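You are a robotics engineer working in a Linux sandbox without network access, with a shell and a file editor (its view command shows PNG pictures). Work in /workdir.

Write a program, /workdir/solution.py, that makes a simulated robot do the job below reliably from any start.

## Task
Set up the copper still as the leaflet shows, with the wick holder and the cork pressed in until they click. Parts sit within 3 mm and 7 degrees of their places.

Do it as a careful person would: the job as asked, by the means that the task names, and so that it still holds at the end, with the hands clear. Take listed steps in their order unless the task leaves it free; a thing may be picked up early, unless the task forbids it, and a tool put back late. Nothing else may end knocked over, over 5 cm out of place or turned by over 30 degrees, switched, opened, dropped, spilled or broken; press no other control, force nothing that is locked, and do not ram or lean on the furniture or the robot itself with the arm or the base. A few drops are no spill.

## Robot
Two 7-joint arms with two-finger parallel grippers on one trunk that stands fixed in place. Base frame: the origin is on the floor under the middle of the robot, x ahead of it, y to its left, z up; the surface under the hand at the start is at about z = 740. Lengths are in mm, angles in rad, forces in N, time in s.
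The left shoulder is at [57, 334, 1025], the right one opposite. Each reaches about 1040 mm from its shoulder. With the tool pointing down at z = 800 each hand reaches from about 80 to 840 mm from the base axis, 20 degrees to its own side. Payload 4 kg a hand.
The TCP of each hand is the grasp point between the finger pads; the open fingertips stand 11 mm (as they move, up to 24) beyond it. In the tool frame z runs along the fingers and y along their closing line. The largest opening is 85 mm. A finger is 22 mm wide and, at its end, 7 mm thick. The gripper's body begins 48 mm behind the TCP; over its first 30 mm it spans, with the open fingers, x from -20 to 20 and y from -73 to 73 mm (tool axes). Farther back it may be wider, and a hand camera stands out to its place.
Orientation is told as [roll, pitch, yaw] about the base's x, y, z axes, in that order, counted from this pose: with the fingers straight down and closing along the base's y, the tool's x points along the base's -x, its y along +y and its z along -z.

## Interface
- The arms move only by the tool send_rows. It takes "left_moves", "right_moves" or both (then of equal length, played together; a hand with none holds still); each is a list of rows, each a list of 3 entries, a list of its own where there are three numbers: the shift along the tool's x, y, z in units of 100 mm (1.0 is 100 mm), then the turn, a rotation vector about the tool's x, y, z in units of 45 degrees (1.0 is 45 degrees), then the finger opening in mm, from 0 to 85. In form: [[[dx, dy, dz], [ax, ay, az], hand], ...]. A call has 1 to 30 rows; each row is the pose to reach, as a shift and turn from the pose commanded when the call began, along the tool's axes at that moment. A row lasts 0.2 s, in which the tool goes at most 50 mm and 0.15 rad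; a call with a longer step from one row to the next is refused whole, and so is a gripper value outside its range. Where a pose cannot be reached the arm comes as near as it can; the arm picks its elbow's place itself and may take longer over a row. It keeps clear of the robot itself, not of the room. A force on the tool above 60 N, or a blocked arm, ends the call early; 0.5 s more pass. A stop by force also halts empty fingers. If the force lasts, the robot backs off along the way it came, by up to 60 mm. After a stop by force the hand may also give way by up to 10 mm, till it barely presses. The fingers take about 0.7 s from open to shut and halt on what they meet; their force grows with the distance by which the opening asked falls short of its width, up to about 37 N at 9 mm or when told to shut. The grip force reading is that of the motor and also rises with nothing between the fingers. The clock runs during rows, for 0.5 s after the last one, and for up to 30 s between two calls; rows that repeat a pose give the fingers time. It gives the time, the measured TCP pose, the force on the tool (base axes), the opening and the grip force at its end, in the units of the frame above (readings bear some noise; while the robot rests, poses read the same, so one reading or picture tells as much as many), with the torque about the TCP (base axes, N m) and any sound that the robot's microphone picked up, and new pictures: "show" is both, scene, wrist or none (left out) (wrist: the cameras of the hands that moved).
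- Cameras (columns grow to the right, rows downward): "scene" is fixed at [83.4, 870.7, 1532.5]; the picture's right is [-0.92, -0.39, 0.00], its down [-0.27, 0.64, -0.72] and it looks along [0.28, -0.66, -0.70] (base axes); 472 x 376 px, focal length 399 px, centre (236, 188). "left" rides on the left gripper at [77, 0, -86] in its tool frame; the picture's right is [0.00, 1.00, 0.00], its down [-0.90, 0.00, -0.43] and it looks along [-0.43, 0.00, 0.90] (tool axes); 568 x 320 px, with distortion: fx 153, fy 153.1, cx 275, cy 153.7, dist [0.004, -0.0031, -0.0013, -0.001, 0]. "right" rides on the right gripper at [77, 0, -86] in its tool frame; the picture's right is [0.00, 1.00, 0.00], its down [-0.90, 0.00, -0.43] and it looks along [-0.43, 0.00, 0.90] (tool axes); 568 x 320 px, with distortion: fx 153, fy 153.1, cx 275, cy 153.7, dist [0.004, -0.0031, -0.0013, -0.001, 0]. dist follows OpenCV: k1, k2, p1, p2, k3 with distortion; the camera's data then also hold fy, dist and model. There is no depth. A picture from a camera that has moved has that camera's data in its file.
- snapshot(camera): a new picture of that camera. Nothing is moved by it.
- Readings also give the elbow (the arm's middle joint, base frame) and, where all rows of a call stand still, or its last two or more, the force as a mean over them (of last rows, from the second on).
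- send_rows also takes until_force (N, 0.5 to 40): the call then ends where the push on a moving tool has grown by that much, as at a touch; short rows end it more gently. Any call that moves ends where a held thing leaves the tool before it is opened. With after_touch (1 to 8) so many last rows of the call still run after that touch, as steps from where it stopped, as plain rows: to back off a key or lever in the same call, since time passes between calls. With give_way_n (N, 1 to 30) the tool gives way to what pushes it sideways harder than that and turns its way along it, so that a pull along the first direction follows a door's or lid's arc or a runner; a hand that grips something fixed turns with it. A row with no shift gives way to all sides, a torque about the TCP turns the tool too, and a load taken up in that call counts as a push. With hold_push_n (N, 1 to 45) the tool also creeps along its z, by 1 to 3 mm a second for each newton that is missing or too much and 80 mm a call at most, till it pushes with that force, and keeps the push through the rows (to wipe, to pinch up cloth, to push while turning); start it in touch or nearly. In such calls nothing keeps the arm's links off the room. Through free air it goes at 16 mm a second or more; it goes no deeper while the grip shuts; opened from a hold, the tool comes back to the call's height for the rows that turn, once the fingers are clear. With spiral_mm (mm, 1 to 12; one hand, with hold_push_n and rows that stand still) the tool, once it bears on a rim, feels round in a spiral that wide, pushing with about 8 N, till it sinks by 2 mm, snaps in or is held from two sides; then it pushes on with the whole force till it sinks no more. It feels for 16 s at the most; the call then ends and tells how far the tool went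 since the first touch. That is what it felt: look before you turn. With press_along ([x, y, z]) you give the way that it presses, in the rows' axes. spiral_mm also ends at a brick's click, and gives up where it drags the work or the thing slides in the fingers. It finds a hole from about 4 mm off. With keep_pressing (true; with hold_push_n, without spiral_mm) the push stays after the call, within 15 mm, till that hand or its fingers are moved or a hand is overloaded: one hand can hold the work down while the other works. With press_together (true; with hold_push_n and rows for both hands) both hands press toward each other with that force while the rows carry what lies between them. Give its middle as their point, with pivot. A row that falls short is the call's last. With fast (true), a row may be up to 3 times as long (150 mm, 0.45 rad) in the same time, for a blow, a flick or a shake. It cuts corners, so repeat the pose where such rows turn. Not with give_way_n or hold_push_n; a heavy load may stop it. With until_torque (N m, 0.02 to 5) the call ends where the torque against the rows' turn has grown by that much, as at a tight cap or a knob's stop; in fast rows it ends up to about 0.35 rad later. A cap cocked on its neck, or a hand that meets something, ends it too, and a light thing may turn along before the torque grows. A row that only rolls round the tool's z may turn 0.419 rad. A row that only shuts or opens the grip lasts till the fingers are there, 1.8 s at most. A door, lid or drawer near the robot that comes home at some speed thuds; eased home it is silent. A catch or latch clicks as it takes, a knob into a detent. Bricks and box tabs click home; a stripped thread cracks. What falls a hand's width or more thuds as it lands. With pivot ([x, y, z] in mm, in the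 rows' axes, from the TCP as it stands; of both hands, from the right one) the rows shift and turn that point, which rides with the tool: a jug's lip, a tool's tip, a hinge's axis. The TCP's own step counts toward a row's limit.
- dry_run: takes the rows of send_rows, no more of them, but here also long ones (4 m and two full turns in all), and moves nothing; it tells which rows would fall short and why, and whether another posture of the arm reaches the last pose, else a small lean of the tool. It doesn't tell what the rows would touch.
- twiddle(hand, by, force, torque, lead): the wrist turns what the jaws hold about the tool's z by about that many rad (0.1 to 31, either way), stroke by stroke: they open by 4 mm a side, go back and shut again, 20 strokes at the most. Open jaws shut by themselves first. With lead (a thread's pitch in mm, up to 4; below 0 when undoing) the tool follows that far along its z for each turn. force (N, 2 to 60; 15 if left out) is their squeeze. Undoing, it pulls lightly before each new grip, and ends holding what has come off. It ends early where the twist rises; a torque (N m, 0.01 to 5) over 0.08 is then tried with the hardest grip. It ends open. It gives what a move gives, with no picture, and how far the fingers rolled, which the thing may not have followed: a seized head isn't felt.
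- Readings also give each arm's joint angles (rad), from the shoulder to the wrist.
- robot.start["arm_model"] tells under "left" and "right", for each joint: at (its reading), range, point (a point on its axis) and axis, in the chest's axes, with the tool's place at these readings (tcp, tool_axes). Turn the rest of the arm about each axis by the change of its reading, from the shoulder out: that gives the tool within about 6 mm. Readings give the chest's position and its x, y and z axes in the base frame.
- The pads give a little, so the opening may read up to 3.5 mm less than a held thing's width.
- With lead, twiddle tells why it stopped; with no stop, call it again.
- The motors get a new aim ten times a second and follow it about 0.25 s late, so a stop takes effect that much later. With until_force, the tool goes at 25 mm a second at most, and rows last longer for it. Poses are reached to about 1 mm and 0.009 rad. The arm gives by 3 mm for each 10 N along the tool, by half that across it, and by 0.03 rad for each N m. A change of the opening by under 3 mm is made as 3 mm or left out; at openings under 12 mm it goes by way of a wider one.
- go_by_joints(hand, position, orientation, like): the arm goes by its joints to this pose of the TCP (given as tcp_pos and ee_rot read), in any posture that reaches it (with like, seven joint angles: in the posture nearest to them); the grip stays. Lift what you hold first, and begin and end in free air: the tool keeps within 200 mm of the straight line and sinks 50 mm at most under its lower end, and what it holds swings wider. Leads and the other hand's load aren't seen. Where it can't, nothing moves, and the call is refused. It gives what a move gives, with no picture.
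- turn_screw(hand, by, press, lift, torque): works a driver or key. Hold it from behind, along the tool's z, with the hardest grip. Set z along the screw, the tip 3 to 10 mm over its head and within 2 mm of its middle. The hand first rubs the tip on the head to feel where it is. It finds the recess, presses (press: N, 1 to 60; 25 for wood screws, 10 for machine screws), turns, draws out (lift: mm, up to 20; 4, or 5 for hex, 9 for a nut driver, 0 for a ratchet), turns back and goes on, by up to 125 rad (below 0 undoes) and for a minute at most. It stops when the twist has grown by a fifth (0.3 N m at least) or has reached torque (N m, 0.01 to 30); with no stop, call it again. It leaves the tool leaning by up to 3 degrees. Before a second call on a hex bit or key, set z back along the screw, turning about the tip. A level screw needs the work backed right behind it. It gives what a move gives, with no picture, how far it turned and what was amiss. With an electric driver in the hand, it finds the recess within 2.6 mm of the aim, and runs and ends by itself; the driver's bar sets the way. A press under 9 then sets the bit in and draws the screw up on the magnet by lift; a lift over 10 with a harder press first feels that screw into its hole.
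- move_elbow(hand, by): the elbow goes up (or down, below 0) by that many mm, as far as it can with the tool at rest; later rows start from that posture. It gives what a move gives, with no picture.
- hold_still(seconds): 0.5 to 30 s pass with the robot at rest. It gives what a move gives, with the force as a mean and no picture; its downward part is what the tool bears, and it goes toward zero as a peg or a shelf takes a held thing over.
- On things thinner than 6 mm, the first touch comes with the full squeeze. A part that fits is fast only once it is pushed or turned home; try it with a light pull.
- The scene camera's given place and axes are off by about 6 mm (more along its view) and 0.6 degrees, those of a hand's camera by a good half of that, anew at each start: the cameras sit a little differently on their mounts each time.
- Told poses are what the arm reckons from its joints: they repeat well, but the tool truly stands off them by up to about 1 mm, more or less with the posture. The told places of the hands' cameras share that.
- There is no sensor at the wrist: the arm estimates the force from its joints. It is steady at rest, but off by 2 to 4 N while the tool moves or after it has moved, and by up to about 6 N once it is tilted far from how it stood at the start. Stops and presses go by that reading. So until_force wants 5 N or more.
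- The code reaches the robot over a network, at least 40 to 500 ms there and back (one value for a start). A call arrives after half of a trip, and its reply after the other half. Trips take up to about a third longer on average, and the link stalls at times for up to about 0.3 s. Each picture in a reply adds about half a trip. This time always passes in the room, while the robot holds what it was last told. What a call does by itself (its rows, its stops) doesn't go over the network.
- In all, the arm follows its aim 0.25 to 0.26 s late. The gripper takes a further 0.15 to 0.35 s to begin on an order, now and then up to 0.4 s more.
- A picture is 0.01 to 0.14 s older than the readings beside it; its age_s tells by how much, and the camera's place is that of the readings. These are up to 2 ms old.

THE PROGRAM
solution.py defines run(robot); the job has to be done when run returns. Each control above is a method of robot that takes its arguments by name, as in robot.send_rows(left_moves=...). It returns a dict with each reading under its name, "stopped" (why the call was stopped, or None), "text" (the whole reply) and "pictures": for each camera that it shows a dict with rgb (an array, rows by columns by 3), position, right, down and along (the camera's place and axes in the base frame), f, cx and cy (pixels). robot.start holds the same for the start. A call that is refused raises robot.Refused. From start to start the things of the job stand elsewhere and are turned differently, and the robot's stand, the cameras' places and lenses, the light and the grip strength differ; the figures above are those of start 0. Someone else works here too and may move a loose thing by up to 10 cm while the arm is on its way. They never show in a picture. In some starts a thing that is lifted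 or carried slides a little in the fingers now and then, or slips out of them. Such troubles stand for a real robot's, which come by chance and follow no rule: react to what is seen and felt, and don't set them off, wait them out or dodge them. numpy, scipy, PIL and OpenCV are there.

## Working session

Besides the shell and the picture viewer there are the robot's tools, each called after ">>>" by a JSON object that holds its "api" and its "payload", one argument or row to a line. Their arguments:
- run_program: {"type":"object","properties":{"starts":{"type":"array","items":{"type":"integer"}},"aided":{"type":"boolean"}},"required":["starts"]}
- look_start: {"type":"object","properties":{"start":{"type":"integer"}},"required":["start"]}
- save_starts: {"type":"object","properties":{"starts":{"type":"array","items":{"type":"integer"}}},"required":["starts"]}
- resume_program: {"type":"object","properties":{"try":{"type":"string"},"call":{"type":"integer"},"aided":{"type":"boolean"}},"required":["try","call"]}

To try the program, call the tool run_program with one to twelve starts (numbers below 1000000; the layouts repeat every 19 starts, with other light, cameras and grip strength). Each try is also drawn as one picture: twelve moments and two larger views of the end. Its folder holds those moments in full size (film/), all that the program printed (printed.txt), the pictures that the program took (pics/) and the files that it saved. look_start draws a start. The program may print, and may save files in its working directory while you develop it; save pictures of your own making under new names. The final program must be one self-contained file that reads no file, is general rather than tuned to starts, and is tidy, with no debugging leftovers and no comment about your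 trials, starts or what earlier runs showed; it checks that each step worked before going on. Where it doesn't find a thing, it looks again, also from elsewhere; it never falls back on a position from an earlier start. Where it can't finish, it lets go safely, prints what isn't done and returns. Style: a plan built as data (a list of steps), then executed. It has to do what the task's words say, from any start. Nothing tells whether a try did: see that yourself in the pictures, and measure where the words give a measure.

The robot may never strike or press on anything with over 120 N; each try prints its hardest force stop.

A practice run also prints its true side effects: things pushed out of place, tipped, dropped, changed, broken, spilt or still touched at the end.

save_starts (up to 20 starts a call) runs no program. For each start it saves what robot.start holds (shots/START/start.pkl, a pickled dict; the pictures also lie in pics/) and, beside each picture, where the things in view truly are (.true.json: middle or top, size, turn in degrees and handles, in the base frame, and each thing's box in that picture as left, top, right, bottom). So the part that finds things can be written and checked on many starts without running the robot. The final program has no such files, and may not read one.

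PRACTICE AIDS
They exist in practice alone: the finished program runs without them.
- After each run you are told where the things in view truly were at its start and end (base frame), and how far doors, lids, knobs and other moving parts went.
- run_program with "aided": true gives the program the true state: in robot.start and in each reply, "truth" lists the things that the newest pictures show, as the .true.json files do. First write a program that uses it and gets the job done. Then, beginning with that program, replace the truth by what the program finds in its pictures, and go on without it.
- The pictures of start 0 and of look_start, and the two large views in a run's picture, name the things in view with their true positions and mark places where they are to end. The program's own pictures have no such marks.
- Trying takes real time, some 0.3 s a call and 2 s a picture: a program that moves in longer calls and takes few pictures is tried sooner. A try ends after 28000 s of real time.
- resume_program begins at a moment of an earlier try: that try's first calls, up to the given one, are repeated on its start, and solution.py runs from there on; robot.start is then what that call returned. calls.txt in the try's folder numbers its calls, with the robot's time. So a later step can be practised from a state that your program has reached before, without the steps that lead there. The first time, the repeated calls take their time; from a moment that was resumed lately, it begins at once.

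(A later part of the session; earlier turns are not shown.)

```bash
cd /workdir && cat src/20_models.py src/40_find.py src/45_kit.py
```

```text
# ---------------------------------------------------------------- the kit, as measured

def turned(*rows):
    return Shape(Lathe(list(rows)))


def thirds(radius, x=0.0, z=0.0):
    return [np.array([x + radius * np.cos(a), radius * np.sin(a), z]) for a in np.radians([90, 210, 330])]


def collar(outer, inner, low, high, material, origin=(0, 0, 0), chamfer=0.0):
    bore = [(inner + chamfer, high, material), (inner, high - chamfer, HOLE)] if chamfer else [(inner, high, material)]
    return Lathe([(outer, low, material), (outer, high, material), *bore, (inner, low, HOLE)], origin)


def drilled(x, radius, z):
    return Lathe([(radius + 1, z + 0.1, WOOD), (radius, z + 0.1, HOLE), (0, z + 0.1, HOLE)], (x, 0, 0))


def joined(*placed):
    """One shape out of pairs of a shape and where its origin lies."""
    return Shape(*[replace(lathe, origin=np.add(lathe.origin, at)) for shape, at in placed for lathe in shape.lathes],
                 *[Block(np.add(block.low, at), np.add(block.high, at), block.material)
                   for shape, at in placed for block in shape.blocks])


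BOILER_X, COOLER_X = -62.0, 72.0
BOARD = Shape(
    Block((-135, -70, 0), (135, 70, 18), WOOD),
    collar(25.7, 23.4, 18, 21.5, BRASS, (BOILER_X, 0, 0)),
    collar(20.8, 18.4, 18, 21.5, BRASS, (COOLER_X, 0, 0)),
    *[collar(9, 5, 18, 32, BRASS, at, 1.5) for at in thirds(52, BOILER_X)],
    *[collar(8.2, 4.6, 18, 26, BRASS, at, 1.5) for at in thirds(38, COOLER_X)])
LEG_RACK = Shape(Block((-66.5, -17, 0), (253.5, 17, 26), WOOD),
                 *[drilled(x, r, 26) for x, r in ((93, 6.6), (140, 6.6), (187, 2.6), (234, 4.8))])
PIPE_RACK = Shape(Block((-89.3, -26, 0), (155, 26, 30.5), WOOD), drilled(127, 4.5, 30.5),
                  Lathe([(10, 30.5, WOOD), (10, 54, WOOD)], (-67, 0, 0), exact=False))
LEAFLET = Shape(Block((0, -210, -220), (302, 210, 0), STEEL))
LEAFLET_FOOT = Shape(Block((0, -210, -1), (110, 210, 0), STEEL))
LEAFLET_REST = pose((0, 0, 10), turn([0, -1.04, 0]))

LAMP = turned((0, 0, BRASS), (22, 0, BRASS), (22, 13, BRASS), (20.5, 16, BRASS), (10.2, 19, BRASS),
              (10.2, 27, BRASS), (7, 27, HOLE), (7, 18, HOLE), (0, 18, HOLE))
FLASK = turned((0, 0, BLUE), (17, 0, BLUE), (17, 32, BLUE), (15, 36, BLUE), (9, 42, BLUE), (9, 50, BLUE),
               (5.4, 50, HOLE), (5.4, 30, HOLE), (0, 30, HOLE))
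WICK = turned((0, 0, BRASS), (5.3, 0, BRASS), (6.3, 1, BRASS), (6.3, 8, BRASS), (9, 8, BRASS), (9, 18, BRASS),
              (3.9, 18, STEEL), (3.9, 25, STEEL), (0, 25, STEEL))
FUNNEL = turned((0, 0, STEEL), (4, 0, STEEL), (4, 12, STEEL), (8, 12, STEEL), (17, 24, STEEL), (17, 33, STEEL),
                (15, 33, STEEL), (15, 26, STEEL), (9, 17, STEEL), (0, 13, STEEL))
LEG = turned((0, 0, IRON), (4.5, 0, IRON), (4.5, 12, IRON), (7.4, 12, IRON), (7.4, 52, IRON), (4.5, 52, IRON),
             (4.5, 62.8, IRON), (3.3, 64, IRON), (0, 64, IRON))
TRIVET = Shape(collar(44.7, 40, 0, 11.7, IRON), *[collar(9.5, 5.4, 0, 11.7, IRON, at) for at in thirds(52)])
TRIPOD = Shape(
    Lathe([(20.2, 81, IRON), (28.2, 81, IRON), (28.2, 92, IRON), (20.2, 92, IRON), (20.2, 81, IRON)]),
    *[rod(a, b, 3.8, IRON) for foot, knee, hip in zip(thirds(38), thirds(38, z=20), thirds(27, z=83))
      for a, b in ((foot, knee), (knee, hip))])
BOILER = turned((0, 0, COPPER), (38, 0, COPPER), (38, 7, COPPER), (43.5, 7, COPPER), (46.6, 15, COPPER),
                (48.5, 23, COPPER), (49, 31, COPPER), (45.2, 39, COPPER), (39.3, 46, COPPER), (29, 53, BRASS),
                (29, 69, BRASS), (27, 69, BRASS), (26.8, 55.2, BRASS), (22.9, 55.2, COPPER), (0, 55, COPPER))
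CAN = turned((0, 0, COPPER), (20, 0, COPPER), (20, 8, COPPER), (29.3, 8, COPPER), (29.3, 86, BRASS),
             (29.3, 94, BRASS), (26.9, 94, COPPER), (26.9, 10, COPPER), (0, 10, COPPER))
SIEVE = turned((0, 0, STEEL), (26, 0, STEEL), (26, 3, STEEL), (6, 3, STEEL), (6, 17, STEEL), (0, 17, STEEL))
COIL = Shape(
    Lathe([(0, 0, BRASS), (3.5, 0, BRASS), (3.5, 22.5, BRASS), (10.5, 22.5, BRASS), (10.5, 25.5, BRASS), (0, 25.5, BRASS)]),
    Lathe([(0, 29, COPPER), (20.5, 32, COPPER), (20.5, 89, COPPER), (8, 92, COPPER)], exact=False),
    Lathe([(8.9, 92, BRASS), (8.9, 126, BRASS), (6, 126, HOLE), (6, 116, HOLE), (0, 116, HOLE)]))
COLUMN = turned((19.6, 0, BRASS), (25.5, 0, BRASS), (25.5, 10, BRASS), (29, 10, COPPER), (29, 56, COPPER),
                (27, 56, COPPER), (27, 18, COPPER), (19.6, 18, HOLE), (19.6, 0, HOLE))
LID = turned((9.4, 0, BRASS), (25.5, 0, BRASS), (25.5, 6, BRASS), (29.5, 6, BRASS), (29.5, 8.5, BRASS),
             (13.8, 8.5, BRASS), (13.8, 19.5, BRASS), (9.4, 19.5, HOLE), (9.4, 0, HOLE))
BASKET = turned((0, 0, STEEL), (24, 0, HOLE), (24, 23.3, PURPLE), (6, 23.3, HOLE), (6, 46, STEEL), (0, 46, STEEL))
DOME = turned((0, 0, BRASS), (25.5, 0, BRASS), (25.5, 10, BRASS), (29, 10, COPPER), (33.1, 18, COPPER),
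              (35, 24, COPPER), (32.3, 30, COPPER), (28, 36, COPPER), (10.4, 46.9, BRASS), (10.4, 60, BRASS),
              (6.6, 60, HOLE), (6.6, 48, HOLE), (0, 48, HOLE))
PIPE_RUN = [(-58, 0, 41.5), (-7.3, 0, 48.8), (57.5, 0, 43.4), (67, 0, 35.2), (67, 0, 18)]
PIPE = Shape(
    Lathe([(0, 22, BRASS), (5.5, 22, BRASS), (5.5, 32, BRASS), (10.2, 32, BRASS), (10.2, 58, BRASS),
           (6.3, 58, HOLE), (6.3, 49, HOLE), (0, 49, HOLE)], (-67, 0, 0)),
    *[rod(a, b, 5, COPPER) for a, b in zip(PIPE_RUN, PIPE_RUN[1:])],
    Lathe([(0, 0, BRASS), (4.2, 0, BRASS), (4.2, 9, BRASS), (8.5, 9, BRASS), (8.5, 18, BRASS), (0, 18, BRASS)], (67, 0, 0)))
CORK = turned((0, 0, WOOD), (5.2, 0, WOOD), (6.2, 1, WOOD), (6.2, 9, WOOD), (9.4, 9, WOOD), (9.4, 22, WOOD),
              (3.8, 22, WOOD), (2.5, 20.5, HOLE), (0, 20.5, HOLE))
THERMOMETER = turned((0, 0, STEEL), (2, 0, STEEL), (2, 22, STEEL), (14.7, 22, STEEL), (14.7, 32, WHITE), (0, 32, WHITE))


# ---------------------------------------------------------------- finding things by their colours

# Per material: mean and spread of brightness, redness and blueness (logarithmic, against the table's green).
TINTS = [(GREEN, (-0.15, 0.00, 0.00), (0.55, 0.06, 0.06)),
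         (WOOD, (0.42, 0.54, -0.08), (0.30, 0.06, 0.06)),
         (WOOD, (0.70, 0.51, -0.17), (0.22, 0.07, 0.05)),
         (COPPER, (0.15, 0.93, -0.35), (0.55, 0.15, 0.13)),
         (COPPER, (-0.75, 1.60, -0.25), (0.50, 0.45, 0.25)),
         (BRASS, (0.25, 0.54, -0.65), (0.55, 0.12, 0.28)),
         (IRON, (-0.75, 0.27, 0.18), (0.40, 0.09, 0.08)),
         (STEEL, (0.62, 0.31, 0.21), (0.35, 0.06, 0.06)),
         (WHITE, (1.38, 0.33, 0.26), (0.27, 0.06, 0.06)),
         (BLUE, (-0.40, -0.06, 1.10), (0.50, 0.16, 0.32)),
         (PURPLE, (0.05, 0.45, 0.73), (0.35, 0.08, 0.17)),
         (HOLE, (-1.50, 0.45, -0.25), (0.45, 0.50, 0.60))]


def materials_in(shot):
    """For each pixel, how much it looks like each material (0 to 255)."""
    logs = np.log(shot.rgb.astype(np.float32) + 6)
    red, green, blue = np.moveaxis(logs, -1, 0)
    table = (green - red > 0.12) & (green - blue > 0.08) & ~shot.blind
    logs -= np.median(logs[table if table.sum() > 200 else ~shot.blind], axis=0)
    tint = logs @ np.array([[1 / 3, 1, 0], [1 / 3, -1, -1], [1 / 3, 0, 1]], np.float32)
    tint[shot.rgb.min(2) > 243] = (1.15, 0.33, 0.25)      # glare
    likeness = np.zeros((*green.shape, HOLE + 1), np.float32)
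    for material, mean, spread in TINTS:
        away = (tint - np.float32(mean)) / np.float32(spread)
        likeness[..., material] += (1 + np.einsum("ijk,ijk->ij", away, away) / 4) ** -3
    likeness /= likeness.sum(2, keepdims=True) + 0.01
    likeness[..., COPPER] += 0.5 * likeness[..., HOLE]
    likeness[..., STEEL] += 0.5 * likeness[..., WHITE]
    return (255 * likeness).astype(np.uint8)


@lru_cache(maxsize=None)
def top_view(shape, rest):
    """Points on what shows of a resting shape from above and on the table round it,
    with their materials and their shares in the whole."""
    rest = np.reshape(rest, (4, 4))
    cloud = carry(rest, shape.points)
    low, high = cloud.min(0)[:2], cloud.max(0)[:2]
    step = max(1.0, (high - low).max() / 150)
    rim = int(np.ceil(max(6.0, shape.reach / 12) / step))
    ticks = [np.arange(a - step * (rim + 1), b + step * (rim + 2), step) for a, b in zip(low, high)]
    grid = np.stack(np.meshgrid(*ticks, [0.0], indexing="ij"), -1).reshape(-1, 3)
    eye = np.array([*(low + high) / 2, 2e4])
    rays = unit(grid - eye)
    distance, faces = shape.cast(carry(inverse(rest), eye), rays @ rest[:3, :3])
    material = shape.materials[faces]
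    solid = (material >= 0).reshape(len(ticks[0]), -1).astype(np.uint8)
    gaps = cv2.distanceTransform(1 - solid, cv2.DIST_L2, 3).ravel()
    grid[material >= 0] = (eye + rays * np.where(material >= 0, distance, 0)[:, None])[material >= 0]
    material[(gaps > rim / 3) & (gaps <= rim)] = GREEN
    chosen, shares = [], []
    for m in np.unique(material[material >= 0]):
        every = np.flatnonzero(material == m)
        some = np.random.default_rng(0).permutation(every)[:90]
        chosen += list(some)
        shares += [(1 if m == GREEN else len(every) / solid.sum()) / len(some)] * len(some)
    return grid[chosen], material[chosen], np.array(shares)


def slide(shape, place, shots, span, hiders=()):
    """Shifts a shape over the table, by the span at most, to where the pictures' colours suit it best:
    its own within its outline, others round it.  Returns how well they do (up to 1) and the pose."""
    ticks = np.linspace(-span, span, 11 if span else 1)
    shifts = np.stack(np.meshgrid(ticks, ticks, [0.0]), -1).reshape(-1, 1, 3)
    sums, weights = np.zeros((2, len(shifts))), np.full((2, len(shifts)), 8.0)
    for shot in shots:
        flat = shot.project(carry(place, shape.points[::5]))
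        low, high = np.clip([flat.min(0), flat.max(0)], -100, 700)
        step = max(np.sqrt(np.prod(high - low + 1)) / 19, 1)
        rim = 1.4 * step + 3
        grid = np.stack(np.meshgrid(*[np.arange(a - rim, b + rim + 1, step) for a, b in zip(low, high)]), -1)
        rays = shot.rays(grid.reshape(-1, 2))
        distance, faces = shape.cast(carry(inverse(place), shot.eye), rays @ place[:3, :3])
        solid, material = faces >= 0, shape.materials[faces]
        gaps = step * cv2.distanceTransform((~solid).reshape(grid.shape[:2]).astype(np.uint8), cv2.DIST_L2, 3).ravel()
        points = shot.eye + rays * np.where(solid, distance, np.linalg.norm(carry(place, shape.middle) - shot.eye))[:, None]
        clear = ~hidden(np.where(solid[:, None], points, shot.eye + 2000 * rays), shot.eye, hiders)
        clear &= (material != STEEL) | ~mirrors_table(
            rays @ place[:3, :3], shape.normals(carry(inverse(place), points), faces), place[2, :3])
        own = np.setdiff1d(material, (-1, HOLE))
        for k, chosen in enumerate((clear & solid, clear & (gaps > 2.2) & (gaps < rim))):
            pixels = shot.project(points[chosen] + shifts)
            seen = shot.sees(pixels)
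            u, v = np.moveaxis(np.round(pixels).astype(int) * seen[..., None], -1, 0)
            shown = shot.materials[v, u] / np.float32(255)
            if k:
                suits = 0.6 * shown[..., GREEN] + 0.4 * (1 - shown[..., own].max(2, initial=0))
            else:
                suits = 0.4 * (1 - shown[..., GREEN]) + 0.6 * shown[:, np.arange(chosen.sum()), material[chosen]]
            sums[k], weights[k] = sums[k] + (suits * seen).sum(1), weights[k] + seen.sum(1)
    scores = (sums / weights).sum(0) - 1
    return scores.max(), shifted(place, shifts[scores.argmax(), 0])


def best_views(shots, cloud, count):
    """The few pictures that show a cloud of points best: whole, from near and steeply."""
    def worth(shot):
        way = shot.eye - cloud.mean(0)
        return shot.sees(shot.project(cloud[::7])).mean() ** 3 * way[2] ** 2 / np.linalg.norm(way) ** 3
    return sorted(shots, key=worth)[::-1][:count]


class Evidence:
    """Which material the pictures show at each cell of a stretch of the table, level by level.
    Steep and near views count most; what known things cover in a picture doesn't count."""

    def __init__(self, shots, low, high, cell, height, known=(), table=None):
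        self.low, self.cell, self.rise = np.array(low, float), cell, 2.4 * cell
        self.counts = np.ceil((np.subtract(high, low)) / cell).astype(int)
        views = []
        for shot in shots:
            rays = shot.rays(np.stack(np.meshgrid(*map(np.arange, shot.size)), -1))
            steep, above = np.maximum(-rays[..., 2], 0.01), shot.eye[2] - TABLE
            weight = steep ** 8 * (300 / above) ** 2
            weight[shot.blind | shot.cover([thing.body.points for thing in known], 1)] = 0
            materials = shot.materials
            if table is not None:      # the walls tell nothing
                lands = shot.eye[:2] + rays[..., :2] * (above / steep)[..., None]
                materials = materials * ((lands > table.min(0) + (-200, 9)) & (lands < table.max(0) - 9)).all(2)[..., None]
            views.append((shot, materials, weight.astype(np.float32)))
        self.levels = np.stack([self._level(views, TABLE + self.rise * k) for k in range(int(height / self.rise) + 2)])
        self.ground = np.ones(self.counts, bool) if table is None else self.inside(table)      # for a thing's middle
        for thing in known:
            self.rule_out(self.inside(thing.body.points))

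    def _level(self, views, z):
        total = np.zeros((*self.counts, HOLE + 1), np.float32)
        weights = np.full(self.counts, 1e-4, np.float32)
        for shot, materials, weight in views:
            span = 2.4 * (shot.eye[2] - z) * np.array([[-1], [1]])
            start, end = np.clip((shot.eye[:2] + span - self.low) / self.cell, 0, self.counts).astype(int)
            if (end > start).all():
                x, y = self.low + start * self.cell
                warp = shot.matrix @ [[0, self.cell, x], [self.cell, 0, y], [0, 0, z], [0, 0, 1]]
                seen, heft = [cv2.warpPerspective(image, warp, tuple(map(int, (end - start)[::-1])),
                                                  flags=cv2.WARP_INVERSE_MAP | cv2.INTER_LINEAR)
                              for image in (materials, weight)]
                window = tuple(map(slice, start, end))
                total[window] += seen * heft[..., None]
                weights[window] += heft
        shares = np.moveaxis(total / weights[..., None], -1, 0) * (100 / 255)
        shares[1:] -= 0.5 * shares[GREEN]
        return shares.astype(np.int8)

    def table(self):
        """The corners of the rectangle round the largest green patch, or None."""
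        mask = cv2.morphologyEx((self.levels[0, GREEN] > 50).astype(np.uint8), cv2.MORPH_OPEN, np.ones((3, 3)))
        _, labels, stats, _ = cv2.connectedComponentsWithStats(mask)
        if len(stats) < 2:
            return None
        cells = np.argwhere(labels == 1 + stats[1:, cv2.CC_STAT_AREA].argmax())
        return self.low + self.cell * cv2.boxPoints(cv2.minAreaRect(cells.astype(np.float32)))

    def inside(self, points):
        """The cells within the convex hull of these points of the room."""
        cells = np.round((points[:, :2] - self.low) / self.cell).astype(np.int32)
        return cv2.fillConvexPoly(np.zeros(self.counts, np.uint8), cv2.convexHull(cells[:, ::-1].copy()), 1) > 0

    def rule_out(self, cells):
        """Nothing more is to be found in these cells."""
        self.levels[:, GREEN, cells] = 80
        self.levels[:, GREEN + 1:, cells] = -50
        self.ground[cells] = False

    def spots(self, count):
        """The middles of the few largest patches on the table that are not green and not yet explained."""
        other = self.levels[1:6, GREEN + 1:].clip(0).sum(1, dtype=np.int16).max(0) > 55
        mask = cv2.morphologyEx((other & self.ground).astype(np.uint8), cv2.MORPH_OPEN, np.ones((3, 3)))
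        _, _, stats, middles = cv2.connectedComponentsWithStats(mask)
        width = np.minimum(stats[1:, cv2.CC_STAT_WIDTH], stats[1:, cv2.CC_STAT_HEIGHT])
        return [np.r_[self.low + self.cell * middles[1 + i, ::-1], TABLE + 15] for i in np.argsort(-width)[:count]]

    def matches(self, shape, rest, period, count):
        """The best few places of a shape that rests so, as (score up to 1, pose).
        period: the turn about the vertical after which it looks the same (0 for any)."""
        points, materials, shares = top_view(shape, tuple(rest.ravel()))
        levels = np.clip(np.round(points[:, 2] / self.rise).astype(int), 0, len(self.levels) - 1)
        main = materials == np.bincount(materials, shares * np.where(materials == HOLE, 0.05, materials != GREEN)).argmax()
        crowd = [np.sort(np.linalg.norm(points[main] - p, axis=1))[:20].sum() for p in points[main]]
        anchor = np.flatnonzero(main)[np.argmin(crowd)]
        stride = 1 + int(shape.reach / 15 / self.cell)
        seeds = cv2.dilate((self.levels[levels[anchor], materials[anchor]] > 25).astype(np.uint8), np.ones((3, 3)))
        seeded = np.argwhere(seeds[::stride, ::stride]) * stride
        steps = np.array([self.counts[1], 1])
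        planes = (levels * (HOLE + 1) + materials) * self.counts.prod()
        turns = max(1, int(period * shape.reach / (1.6 * self.cell * stride)))
        parts = np.float32(np.c_[materials == GREEN, materials != GREEN] * shares[:, None] / 100)
        found = []
        for yaw in np.arange(turns) * period / turns:
            offsets = (points - points[anchor]) @ turn(UP * yaw).T
            middle = np.round(offsets[materials != GREEN, :2].mean(0) / self.cell).astype(int)
            cells = seeded[self.ground.take((seeded + middle) @ steps, mode="clip")]
            picks = (cells @ steps)[:, None] + planes + np.round(offsets[:, :2] / self.cell).astype(int) @ steps
            scores = (self.levels.take(picks, mode="clip") @ parts).clip(0).prod(1)
            origins = self.low + cells * self.cell - (turn(UP * yaw) @ points[anchor])[:2]
            found.append(np.c_[scores, origins, np.full(len(cells), yaw)][np.argsort(-scores)[:400]])
        found, best = np.vstack(found), []
        while len(found) and len(best) < count:
            score, x, y, yaw = found[found[:, 0].argmax()]
            best.append((score, pose((x, y, TABLE), yaw=yaw) @ rest))
            found = found[(np.hypot(*(found[:, 1:3] - (x, y)).T) > max(12, shape.reach / 3))
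                          | (abs(wrap(found[:, 3] - yaw, period or 1)) > 0.7)]
        return best


# ---------------------------------------------------------------- the parts

def rests_of(shape):
    """The poses in which a shape can rest on a flat top, the upright one first."""
    points, middle = shape.points, shape.points.mean(0)
    if len(shape.lathes) == 1 or shape is COIL:
        ways = [np.array([np.sin(a), 0, -np.cos(a)]) for a in np.radians(np.arange(0, 181, 2))]
        points = np.c_[np.hypot(*points[:, :2].T), 0 * points[:, 1], points[:, 2]]
        points, middle = np.vstack([points, points * (-1, 1, 1)]), middle * UP
        heights = ((points - middle) @ np.transpose(ways)).max(0)
        padded = np.r_[heights[1], heights, heights[-2]]
        downs = [way for way, a, b, c in zip(ways, padded, padded[1:], padded[2:]) if a > b <= c]
    else:
        downs = [-UP, UP]
    rests = []
    for down in downs:
        rotation = turn([0, np.arctan2(down[0], -down[2]), 0])
        rests.append(pose(-UP * (points @ rotation.T)[:, 2].min(), rotation))
    return rests


@dataclass(frozen=True)
class Grip:
    """A line on a part along which the pads can take it, and its width there.  The fingers come along
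    the part's -z and close along its y, or else along these axes turned by a rotation vector.
    leans: they may also come at a slant about the line that they close along."""
    width: float
    start: tuple
    end: tuple
    turned: tuple = (0, 0, 0)
    leans: bool = True


def round_grip(width, low, high):
    return Grip(width, (0, 0, low), (0, 0, high))


def flat_grip(low, high, inner, outer):
    """On two faces that are square to the part's axis."""
    return Grip(high - low, (0, -inner, (low + high) / 2), (0, -outer, (low + high) / 2), (np.pi / 2, 0, 0), False)


class Kind:
    """A sort of part.  period: the turn about its own axis after which it looks the same (0 for any)."""

    def __init__(self, shape, *grips, period=0.0, topples=False):
        self.shape, self.grips, self.period, self.rests = shape, grips, period, rests_of(shape)
        self.usual = [rest for rest in self.rests if tilt_of(rest) < (1.7 if topples else 0.1)]

    def period_at(self, rest):
        return self.period if abs(rest[2, 2]) > 0.99 else WHOLE


THIRD, WHOLE = 2 * np.pi / 3, 2 * np.pi
LEGS = ["first leg", "second leg", "third leg"]
RACKS = {"leg rack": (LEG_RACK, {name: (x, 0, 14) for name, x in zip(LEGS, (-47, 0, 47))}),
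         "pipe rack": (PIPE_RACK, {"pipe": (0, 0, 21)})}
KINDS = {
    "boiler": Kind(BOILER, round_grip(58, 53, 69)),
    "dome": Kind(DOME, round_grip(20.8, 47, 60)),
    "can": Kind(CAN, round_grip(58.4, 8, 94)),
    "column": Kind(COLUMN, round_grip(58, 10, 56)),
    "trivet": Kind(TRIVET, Grip(6.2, (0, -41.6, 0), (0, -41.6, 11.7)), period=THIRD),
    "tripod": Kind(TRIPOD, Grip(56.4, (0, 0, 81), (0, 0, 92), (0, 0, np.pi / 2)), period=THIRD),
    "basket": Kind(BASKET, round_grip(12, 24, 46)),
    "flask": Kind(FLASK, round_grip(34, 0, 32), round_grip(18, 42, 50)),
    "lid": Kind(LID, round_grip(27.6, 8.5, 19.5)),
    "lamp": Kind(LAMP, round_grip(44, 0, 13), round_grip(20.4, 19, 27)),
    "sieve": Kind(SIEVE, round_grip(12, 3, 17)),
    "coil": Kind(COIL, round_grip(17.8, 94, 126), round_grip(42, 40, 85), topples=True),
    "funnel": Kind(FUNNEL, round_grip(34, 24, 33), topples=True),
    "thermometer": Kind(THERMOMETER, round_grip(29.4, 22, 32), flat_grip(22, 32, 3, 14.7), topples=True),
    "wick holder": Kind(WICK, round_grip(18, 8, 18), flat_grip(0, 25, -3.9, 3.9), topples=True),
    "cork": Kind(CORK, round_grip(18.8, 9, 22), flat_grip(0, 22, -5.2, 5.2), topples=True)}
LOOSE = list(KINDS)
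KINDS.update(dict.fromkeys(LEGS, Kind(LEG, round_grip(14.8, 12, 52))),
             pipe=Kind(PIPE, *[Grip(10, (-24, 0, 46.4), (0, 0, 48.2), (roll, 0, 0)) for roll in (0, -0.3, 0.3)],
                       period=WHOLE))
KINDS.update({name: Kind(joined((rack, (0, 0, 0)), *[(KINDS[part].shape, at) for part, at in parts.items()]), period=WHOLE)
              for name, (rack, parts) in RACKS.items()})
```

```bash
cd /workdir && cat src/50_room.py src/60_hand.py
```

```text
# ---------------------------------------------------------------- the room

FAR = 30.0      # clearances are not told apart beyond this


class Trouble(Exception):
    """A step did not go as it should."""


class Obstacle:
    """Points to keep away from, by a margin more than from others."""

    def __init__(self, points, margin=0.0):
        self.points, self.margin = np.asarray(points, np.float32), margin
        self.low, self.high = self.points.min(0) - margin, self.points.max(0) + margin

    def near(self, low, high):
        return (self.low < high + FAR).all() and (self.high > low - FAR).all()


class Thing:
    """A shape at its place in the room."""

    def __init__(self, name, shape, place, margin=0.0):
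        self.name, self.shape, self.margin = name, shape, margin
        self.put(place)

    def put(self, place):
        self.pose, self.middle = place, carry(place, self.shape.middle)
        self.body = Obstacle(carry(place, self.shape.points), self.margin)


def box_clearance(boxes, points):
    """The least distance from boxes to points, below 0 where a point is inside one."""
    points = points[((points > boxes[:, 0].min(0) - FAR) & (points < boxes[:, 1].max(0) + FAR)).all(1)]
    if not len(points):
        return FAR
    outside = [np.abs(points[:, k, None] - boxes[:, :, k].mean(1)) - np.ptp(boxes[:, :, k], axis=1) / 2
               for k in range(3)]
    return np.maximum(np.maximum(outside[0], outside[1]), outside[2]).min()


class Room:
    """The table, the walls to its right and behind it, and the things on it that are not in a hand."""

    def __init__(self, table):
        self.table, self.things = table, {}
        self.floor = TABLE + 280      # all that has not been found yet is taken to be lower than this
        sides = [(a + b) / 2 for a, b in zip(table, np.roll(table, 1, axis=0))]
        outward = unit(sides - table.mean(0))
        self.walls = [(outward[i], outward[i] @ sides[i]) for i in (outward[:, 1].argmin(), outward[:, 0].argmax())]

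    def add(self, thing):
        self.things[thing.name] = thing
        return thing

    def bodies(self, skip=()):
        return [thing.body for thing in self.things.values() if thing not in skip]

    def within(self, point, margin=0.0):
        return cv2.pointPolygonTest(self.table.astype(np.float32), tuple(map(float, point[:2])), True) >= margin

    def wall_clearance(self, points):
        sill = np.where(points[:, 2] > TABLE + 230, 28, 8)
        return min((offset - points[:, :2] @ normal - sill).min() for normal, offset in self.walls)

    def clearance(self, tool, boxes, obstacles, floor):
        """How far boxes that ride with the tool stay from the walls and these obstacles, and thrice
        how far from the floor's height."""
        points = carry(tool, corners(boxes).reshape(-1, 3))
        low, high, back = points.min(0), points.max(0), inverse(tool).astype(np.float32)
        least = min(FAR, 3 * (low[2] - floor), self.wall_clearance(points))
        for obstacle in obstacles:
            if least > 0 and obstacle.near(low, high):
                local = obstacle.points @ back[:3, :3].T + back[:3, 3]
                grown = np.float32(boxes + [[-obstacle.margin], [obstacle.margin]])
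                least = min(least, box_clearance(grown, local))
        return least

    def arm_clearance(self, spine, obstacles, radius=52.0):
        """The same for an arm that runs through these points."""
        least = min(FAR, self.wall_clearance(spine) - radius)
        for start, end in zip(spine, spine[1:]):
            low, high, along = np.minimum(start, end) - radius, np.maximum(start, end) + radius, end - start
            for obstacle in obstacles:
                if obstacle.near(low, high):
                    offsets = obstacle.points - start
                    offsets -= np.outer(np.clip(offsets @ along / (along @ along), 0, 1), along)
                    least = min(least, np.sqrt((offsets ** 2).sum(1).min()) - radius - obstacle.margin)
        return least


# ---------------------------------------------------------------- arms

WRIST = np.array([0.0, 0.0, -310.0])      # where the wrist's axes meet, in the tool's frame
ROOMY = 10.0                              # the clearance that is kept on the way
LEEWAY = 0.2                              # the angle that is kept from the joints' ends


class Dropped(Trouble):
    """What the hand held has left it."""


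class Chain:
    """An arm's joints, to foresee its postures."""

    def __init__(self, model, chest):
        self.rest, self.limits = np.array(model["at"]), np.array(model["range"])
        self.points, self.axes = np.array(model["point"]) + chest, unit(model["axis"])
        self.tool = pose(np.array(model["tcp"]) + chest, np.array(model["tool_axes"]).T)
        self.shoulder = np.r_[self.points[0, :2], self.points[1, 2]]
        self.upper, self.lower = np.linalg.norm(self.points[[3, 5]] - self.points[[1, 3]], axis=1)

    def forward(self, joints):
        """The tool's pose, and a point on each joint's axis with that axis."""
        rotation, shift, points, axes = np.eye(3), np.zeros(3), [], []
        for point, axis, angle in zip(self.points, self.axes, joints - self.rest):
            points.append(rotation @ point + shift)
            axes.append(rotation @ axis)
            rotation = rotation @ turn(axis * angle)
            shift = points[-1] - rotation @ point
        return pose(shift, rotation) @ self.tool, np.array(points), np.array(axes)

    def spine(self, joints):
        return self.forward(joints)[1][[1, 3, 5, 6]]

    def in_reach(self, goal):
        return 265 < np.linalg.norm(carry(goal, WRIST) - self.shoulder) < self.upper + self.lower - 16

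    def step(self, joints, goal, free=1.0):
        """The least change of the free joints that brings the tool to a goal close by, or None."""
        for _ in range(10):
            tool, points, axes = self.forward(joints)
            miss = np.r_[(goal[:3, 3] - tool[:3, 3]) / 300, cv2.Rodrigues(goal[:3, :3] @ tool[:3, :3].T)[0][:, 0]]
            if np.linalg.norm(miss) < 3e-3:
                return joints
            rates = np.vstack([np.cross(axes, tool[:3, 3] - points).T / 300, axes.T]) * free
            change = rates.T @ np.linalg.solve(rates @ rates.T + 1e-4 * np.eye(6), miss)
            joints = joints + change / max(1, 2 * np.abs(change).max())
        return None

    def posture(self, goal):
        """The joints that bring the tool to the goal with the elbow straight up, or None."""
        if not self.in_reach(goal):
            return None
        out = carry(goal, WRIST) - self.shoulder
        a, b, c = self.upper, self.lower, np.linalg.norm(out)
        pitch = np.arccos(out[2] / c) - np.arccos((a * a + c * c - b * b) / (2 * a * c))
        bend = np.arccos((c * c - a * a - b * b) / (2 * a * b))
        point = np.arctan2(goal[:2, 2] @ unit(out[:2]), goal[2, 2]) % (2 * np.pi)
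        joints = np.array([np.arctan2(out[1], out[0]) * self.axes[0, 2], pitch, 0, bend, 0, point - pitch - bend, 0])
        tool, _, axes = self.forward(joints)
        joints[6] = np.arctan2(np.cross(tool[:3, 0], goal[:3, 0]) @ axes[6], tool[:3, 0] @ goal[:3, 0])
        joints = self.step(joints, goal, np.arange(7) != 2)
        return None if joints is None else wrap(joints)

    def arc(self, postures, goal, pace):
        """The tool's poses, row by row, on an even way of the joints through these postures."""
        tools = [self.forward(joints)[0] for a, b in zip(postures, postures[1:])
                 for joints in np.linspace(a, b, int(np.abs(b - a).max() / 0.1) + 2)[1:]]
        tools = [self.forward(postures[0])[0], *tools[:-1], goal]
        return [p for a, b in zip(tools, tools[1:]) for p in between(a, b, pace - 6, 0.12)]

    def leeway(self, joints):
        """The least angle that is left to any joint's end; a stretched elbow or wrist counts as one."""
        if joints is None:
            return -1.0
        return min((joints - self.limits[:, 0]).min(), (self.limits[:, 1] - joints).min(),
                   joints[3] - 0.15, joints[5] - 0.1)


def between(start, goal, pace, swing=0.14):
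    """Evenly spaced poses after the start up to the goal, at most a pace and a swing apart."""
    shift, spin = goal[:3, 3] - start[:3, 3], turn_vector(goal[:3, :3] @ start[:3, :3].T)
    count = max(1, int(np.ceil(max(np.linalg.norm(shift) / pace, np.linalg.norm(spin) / swing))))
    return [pose(start[:3, 3] + shift * s, turn(spin * s) @ start[:3, :3])
            for s in np.arange(1, count + 1) / count]


def sweep(start, goal, corners_on_way, yaw, pace):
    """Poses from the start over some points to the goal, resting a row at each of them.  The tool turns
    on the legs that are not upright, going round the vertical by the given yaw."""
    points = np.array([start[:3, 3], *corners_on_way, goal[:3, 3]])
    legs = np.diff(points, axis=0)
    level = np.linalg.norm(legs[:, :2], axis=1) + 1e-3 * (np.arange(len(legs)) == len(legs) // 2)
    marks = np.r_[0, np.cumsum(level) / level.sum()]
    lean = turn_vector(turn(-UP * yaw) @ goal[:3, :3] @ start[:3, :3].T)
    poses = []
    for point, leg, before, after in zip(points, legs, marks, marks[1:]):
        count = np.ceil(max(np.linalg.norm(leg) / pace, (after - before) * np.linalg.norm(UP * yaw + lean) / 0.125))
        for s in np.arange(1, count + 1) / max(count, 1):
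            share = before + s * (after - before)
            poses.append(pose(point + s * leg, turn(UP * yaw * share) @ turn(lean * share) @ start[:3, :3]))
        poses += poses[-1:] * int(count > 0)
    return poses[:-1] or [goal]


class Link:
    """The robot, and the newest of its readings."""

    def __init__(self, robot):
        self.robot, self.readings = robot, robot.start

    def call(self, control, **arguments):
        try:
            reply = getattr(self.robot, control)(**arguments)
        except self.robot.Refused as reason:
            raise Trouble(f"{control} was refused: {reason}") from reason
        if "left_tcp_pos" in reply:
            self.readings = reply
        return reply


class Hand:
    """One arm with its gripper and camera.  It moves only while the other one is parked."""

    def __init__(self, link, name):
        self.link, self.name, self.mount = link, name, Mount()
        self.side = 1 if name == "left" else -1
        self.chain = Chain(link.readings["arm_model"][name], np.array(link.readings["chest position"]))
        self.aim, self.opening = self.pose, 85.0
        self.room = self.other = self.load = self.hold = self.pivot = self.seen = None
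        self.home = pose((345, 55 + 345 * self.side, 1070), tool_axes(self.side * np.pi / 2))
        self.aloft = self.chain.posture(self.home) * (1, 0, 0, 0, 0, 0, 1) + (0, 0, 0, 1.35, 0, 0.45, 0)
        spine = np.vstack([self.chain.spine(self.aloft), self.chain.forward(self.aloft)[0][:3, 3]])
        self.parked = Obstacle(np.vstack([np.linspace(a, b, 12) for a, b in zip(spine, spine[1:])]), 75)
        self.foot = Obstacle(self.chain.shoulder + np.outer(np.arange(-300, 30, 30), UP), 60)
        self.is_parked = self.adrift = False

    def reading(self, what):
        return np.array(self.link.readings[f"{self.name}_{what}"], float)

    @property
    def pose(self):
        return pose(self.reading("tcp_pos"),
                    Rotation.from_euler("xyz", self.reading("ee_rot")).as_matrix() @ tool_axes(0))

    @property
    def gap(self):
        return float(self.reading("finger_gap"))

    # -- what is in the way

    def boxes(self):
        """Boxes round the hand with its load, or at the opening that it has and the one it is to have."""
        boxes = [finger_boxes(self.gap), HAND_BOXES]
        if self.load:
            points = self.load.shape.points
            for slab in np.array_split(carry(self.hold, points[np.argsort(points[:, 2])]), 3):
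                boxes.append([[slab.min(0), slab.max(0)]])
        elif abs(self.opening - self.gap) > 3:
            boxes.append(finger_boxes(self.opening))
        return np.vstack(boxes)

    def clearance(self, tool, boxes, skip=(), floor=None):
        obstacles = [*self.room.bodies(skip), self.other.parked, self.other.foot, self.foot]
        return self.room.clearance(tool, boxes, obstacles, floor or self.room.floor)

    def ease(self, joints):
        """The leeway of a posture; below 0 if the arm comes too near to something in it."""
        leeway = self.chain.leeway(joints)
        if leeway > 0 and self.room.arm_clearance(self.chain.spine(joints), [*self.room.bodies(), self.other.parked]) < 5:
            return -1.0
        return leeway

    def passable(self, poses, margin):
        """Whether the hand can go through these poses from where it is.  Straight above the way's ends
        it keeps the margin, or the room that it has at them; from there on more and more."""
        boxes, joints = self.boxes(), self.reading("joint angles")
        if not all(map(self.chain.in_reach, poses[2:])):
            return False
        ends = [(end, min(margin, self.clearance(end, boxes) - 1)) for end in (self.aim, poses[-1])]
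        for p in (p for a, b in zip([self.aim, *poses], poses) for p in between(a, b, 2 * ROOMY)):
            needs = [least + np.linalg.norm((p - end)[:2, 3]) / 8 + 15 * np.linalg.norm((p - end)[:3, :3])
                     for end, least in ends]
            if self.clearance(p, boxes) < min(ROOMY, *needs):
                return False
        least = min(LEEWAY / 2, self.ease(joints) - 0.02)
        for p in poses:
            joints = self.chain.step(joints, p)
            if joints is None or self.ease(joints) < least:
                return False
        return True

    def route(self, goal, patience=0):
        """Rows that lead to the goal, as low and as short as there is room for, or None."""
        there = self.chain.posture(goal)
        if there is None:
            return None
        here, start = self.reading("joint angles"), self.aim
        swing = (there - here) @ (1, 0, -1, 0, 0, 0, 1) * self.chain.axes[0, 2]      # roughly the turn about the vertical
        yaw = swing + wrap(heading_of(goal) - heading_of(start) - swing)
        a, b = start[:3, 3], goal[:3, 3]
        top = max(a[2], b[2])
        ways = [[]] + [[(*a[:2], top + up), (*b[:2], top + up)] for up in (0, 35, 70, 120, 180)]
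        chance, pace = np.random.default_rng(0), 36 if self.load else 46
        detours, postures = [], [there]
        for _ in range(patience):
            bearing, out = self.side * chance.uniform(-1.1, 0.5), chance.uniform(300, 580)
            hub = (*(self.chain.shoulder[:2] + out * np.array([np.cos(bearing), np.sin(bearing)])),
                   chance.uniform(860, 1130))
            detours.append([a + UP * chance.choice([0, 30, 70]), hub, b + UP * chance.choice([0, 30, 70])])
            postures.append((here + there) / 2 + chance.normal((0, -0.3, 0, 0, 0, 0, 0), 0.25))
        detours.sort(key=lambda way: np.linalg.norm(np.diff([a, *way, b], axis=0), axis=1).sum())
        for margin in (ROOMY, 2.0):
            for poses in itertools.chain((sweep(start, goal, way, yaw, pace) for way in ways + detours),
                                         (self.chain.arc([here, via, there], goal, pace) for via in postures)):
                if self.passable(poses, margin):
                    return poses
        return None

    # -- moving

    def send(self, poses, **options):
        """One call of rows.  Returns the reply; "done" in it tells that no stop or limit cut it short."""
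        steps = [inverse(self.aim) @ p for p in poses]
        rows = [[(s[:3, 3] / 100).tolist(), (turn_vector(s[:3, :3]) / (np.pi / 4)).tolist(), float(self.opening)]
                for s in steps]
        reply = self.link.call("send_rows", **{f"{self.name}_moves": rows}, **options)
        reply["done"] = not reply["stopped"] and "out of reach" not in reply["text"]
        if reply["done"]:
            self.aim = poses[-1]
        elif "until_force" in options:
            way = unit((poses[-1] - self.aim)[:3, 3])
            self.aim = shifted(self.aim, way * (way @ (self.pose - self.aim)[:3, 3]))
        else:
            self.aim = self.pose
        self.adrift |= not reply["done"]
        if self.load and "left the tool" in (reply["stopped"] or ""):
            raise Dropped(f"the {self.load.name} slipped out of the fingers")
        return reply

    def follow(self, poses):
        for row in range(0, len(poses), 23):
            reply = self.send(poses[row:row + 23])
            if not reply["done"]:
                raise Trouble(f"the {self.name} arm was stopped: {reply['stopped'] or 'out of reach'}")

    def go(self, goal, pace=40.0):
        """Straight to a pose close by."""
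        self.follow(between(self.aim, goal, pace))

    def feel_to(self, goal, pace, force):
        """Straight toward a pose till the push grows by that force; returns how far above it the tool is."""
        poses = between(self.aim, goal, pace)
        for row in range(0, len(poses), 30):
            if not self.send(poses[row:row + 30], until_force=force)["done"]:
                break
        return self.pose[2, 3] - goal[2, 3]

    def clear_above(self, tool, least=0.0):
        """The lowest pose straight above a tool's from which the hand can travel."""
        boxes = self.boxes()
        for up in np.arange(least, 200, 6):
            if self.clearance(shifted(tool, UP * up), boxes) > ROOMY + 2:
                return shifted(tool, UP * up)
        return shifted(tool, UP * (least + 50))

    def rise(self):
        self.go(self.clear_above(self.aim, 10 + max(0.0, (self.pose - self.aim)[2, 3])), 14)
        if self.adrift:      # after a stop or a push, where the arm is told to be is only roughly known
            self.by_joints(self.aim, self.reading("joint angles"))

    def by_joints(self, goal, like):
        turned_by = Rotation.from_matrix(goal[:3, :3] @ tool_axes(0)).as_euler("xyz")
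        reply = self.link.call("go_by_joints", hand=self.name, position=goal[:3, 3].tolist(),
                               orientation=turned_by.tolist(), like=like.tolist())
        self.aim, self.adrift = self.pose if reply["stopped"] else goal, False

    def settle_elbow(self, goal):
        """To the goal, with the elbow straight up."""
        self.by_joints(goal, self.chain.posture(goal))

    def push(self, force, spiral=None):
        """Presses straight down with a force; with a spiral's width, it feels round for a hole first."""
        options = {"spiral_mm": spiral} if spiral else {}
        reply = self.send([self.aim] * 10, hold_push_n=force, press_along=(-UP @ self.aim[:3, :3]).tolist(), **options)
        if not reply["stopped"]:
            self.aim, self.adrift = shifted(self.pose, -UP * max(0.0, self.reading("force")[2]) / 2), True
        return reply

    def travel(self, goal, poses=None):
        """To any pose in free air."""
        self.take_turn()
        poses = poses or self.route(goal, 60)
        if not poses:
            raise Trouble(f"the {self.name} arm finds no free way")
        self.follow(poses)
        if abs(self.reading("joint angles")[2]) > 0.5 and self.clearance(goal, self.boxes()) > 2 * ROOMY:
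            self.settle_elbow(goal)

    def park(self):
        """Lifts the arm high above the table, out of the other one's way."""
        if not self.is_parked:
            if np.linalg.norm((self.home - self.aim)[:3, 3]) > 1:
                self.follow(self.route(self.home, 100) or between(self.aim, self.home, 20))
            self.by_joints(self.chain.forward(self.aloft)[0], self.aloft)
            self.is_parked = True

    def take_turn(self):
        self.other.park()
        if self.is_parked:
            self.settle_elbow(self.home)
            self.is_parked = False

    def grip(self, opening):
        self.opening = opening
        return self.send([self.aim])

    # -- looking

    def look(self):
        reply = self.link.call("snapshot", camera=self.name)
        if self.load:
            self.load.put(self.pose @ self.hold)
        return Shot(reply["pictures"][self.name], self.pose, self.gap, self.mount)

    def look_at(self, target, distance, slant=0.0, facing=None):
        """A picture of a point from about that distance, along a line about that far off the vertical,
        if it can be had.  facing: the yaw that the line should have."""
        self.take_turn()
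        options = []
        for yaw, far, off, steep in itertools.product(
                np.arange(12) * np.pi / 6 + (facing or 0), (1, 1.25, 1.6, 2.1),
                (-0.05, 0.12) if self.load else (-0.15, -0.45, 0.1), {slant, -slant, 0.3, -0.3, 0.6, -0.6, 0.9}):
            axes = tool_axes(yaw, steep + off)
            line = turn(UP * yaw) @ (np.sin(steep), 0, -np.cos(steep))
            tool = pose(target - far * distance * line - axes @ CAMERA_AT, axes)
            cost = (2.5 * np.log(far) + 3.5 * abs(abs(steep) - slant) + 0.5 * abs(off + 0.1) + 0.3 * abs(steep + off)
                    + np.linalg.norm(tool[:3, 3] - self.aim[:3, 3]) / 600
                    + (0.12 * (3 - np.trace(axes.T @ self.aim[:3, :3])) if facing is None
                       else 1.2 * abs(wrap(yaw + np.pi * (steep < 0) - facing))))
            if self.chain.in_reach(tool):
                options.append((cost, tool))
        boxes, tries = self.boxes(), 0
        for _, tool in sorted(options, key=lambda option: option[0]):
            if self.clearance(tool, boxes) > ROOMY + 2 and self.ease(self.chain.posture(tool)) > LEEWAY + 0.1:
                poses, tries = self.route(tool, 10), tries + 1
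                if poses:
                    self.travel(tool, poses)
                    return self.look()
                if tries > 12:
                    break
        raise Trouble(f"the {self.name} camera can't get a view")
```

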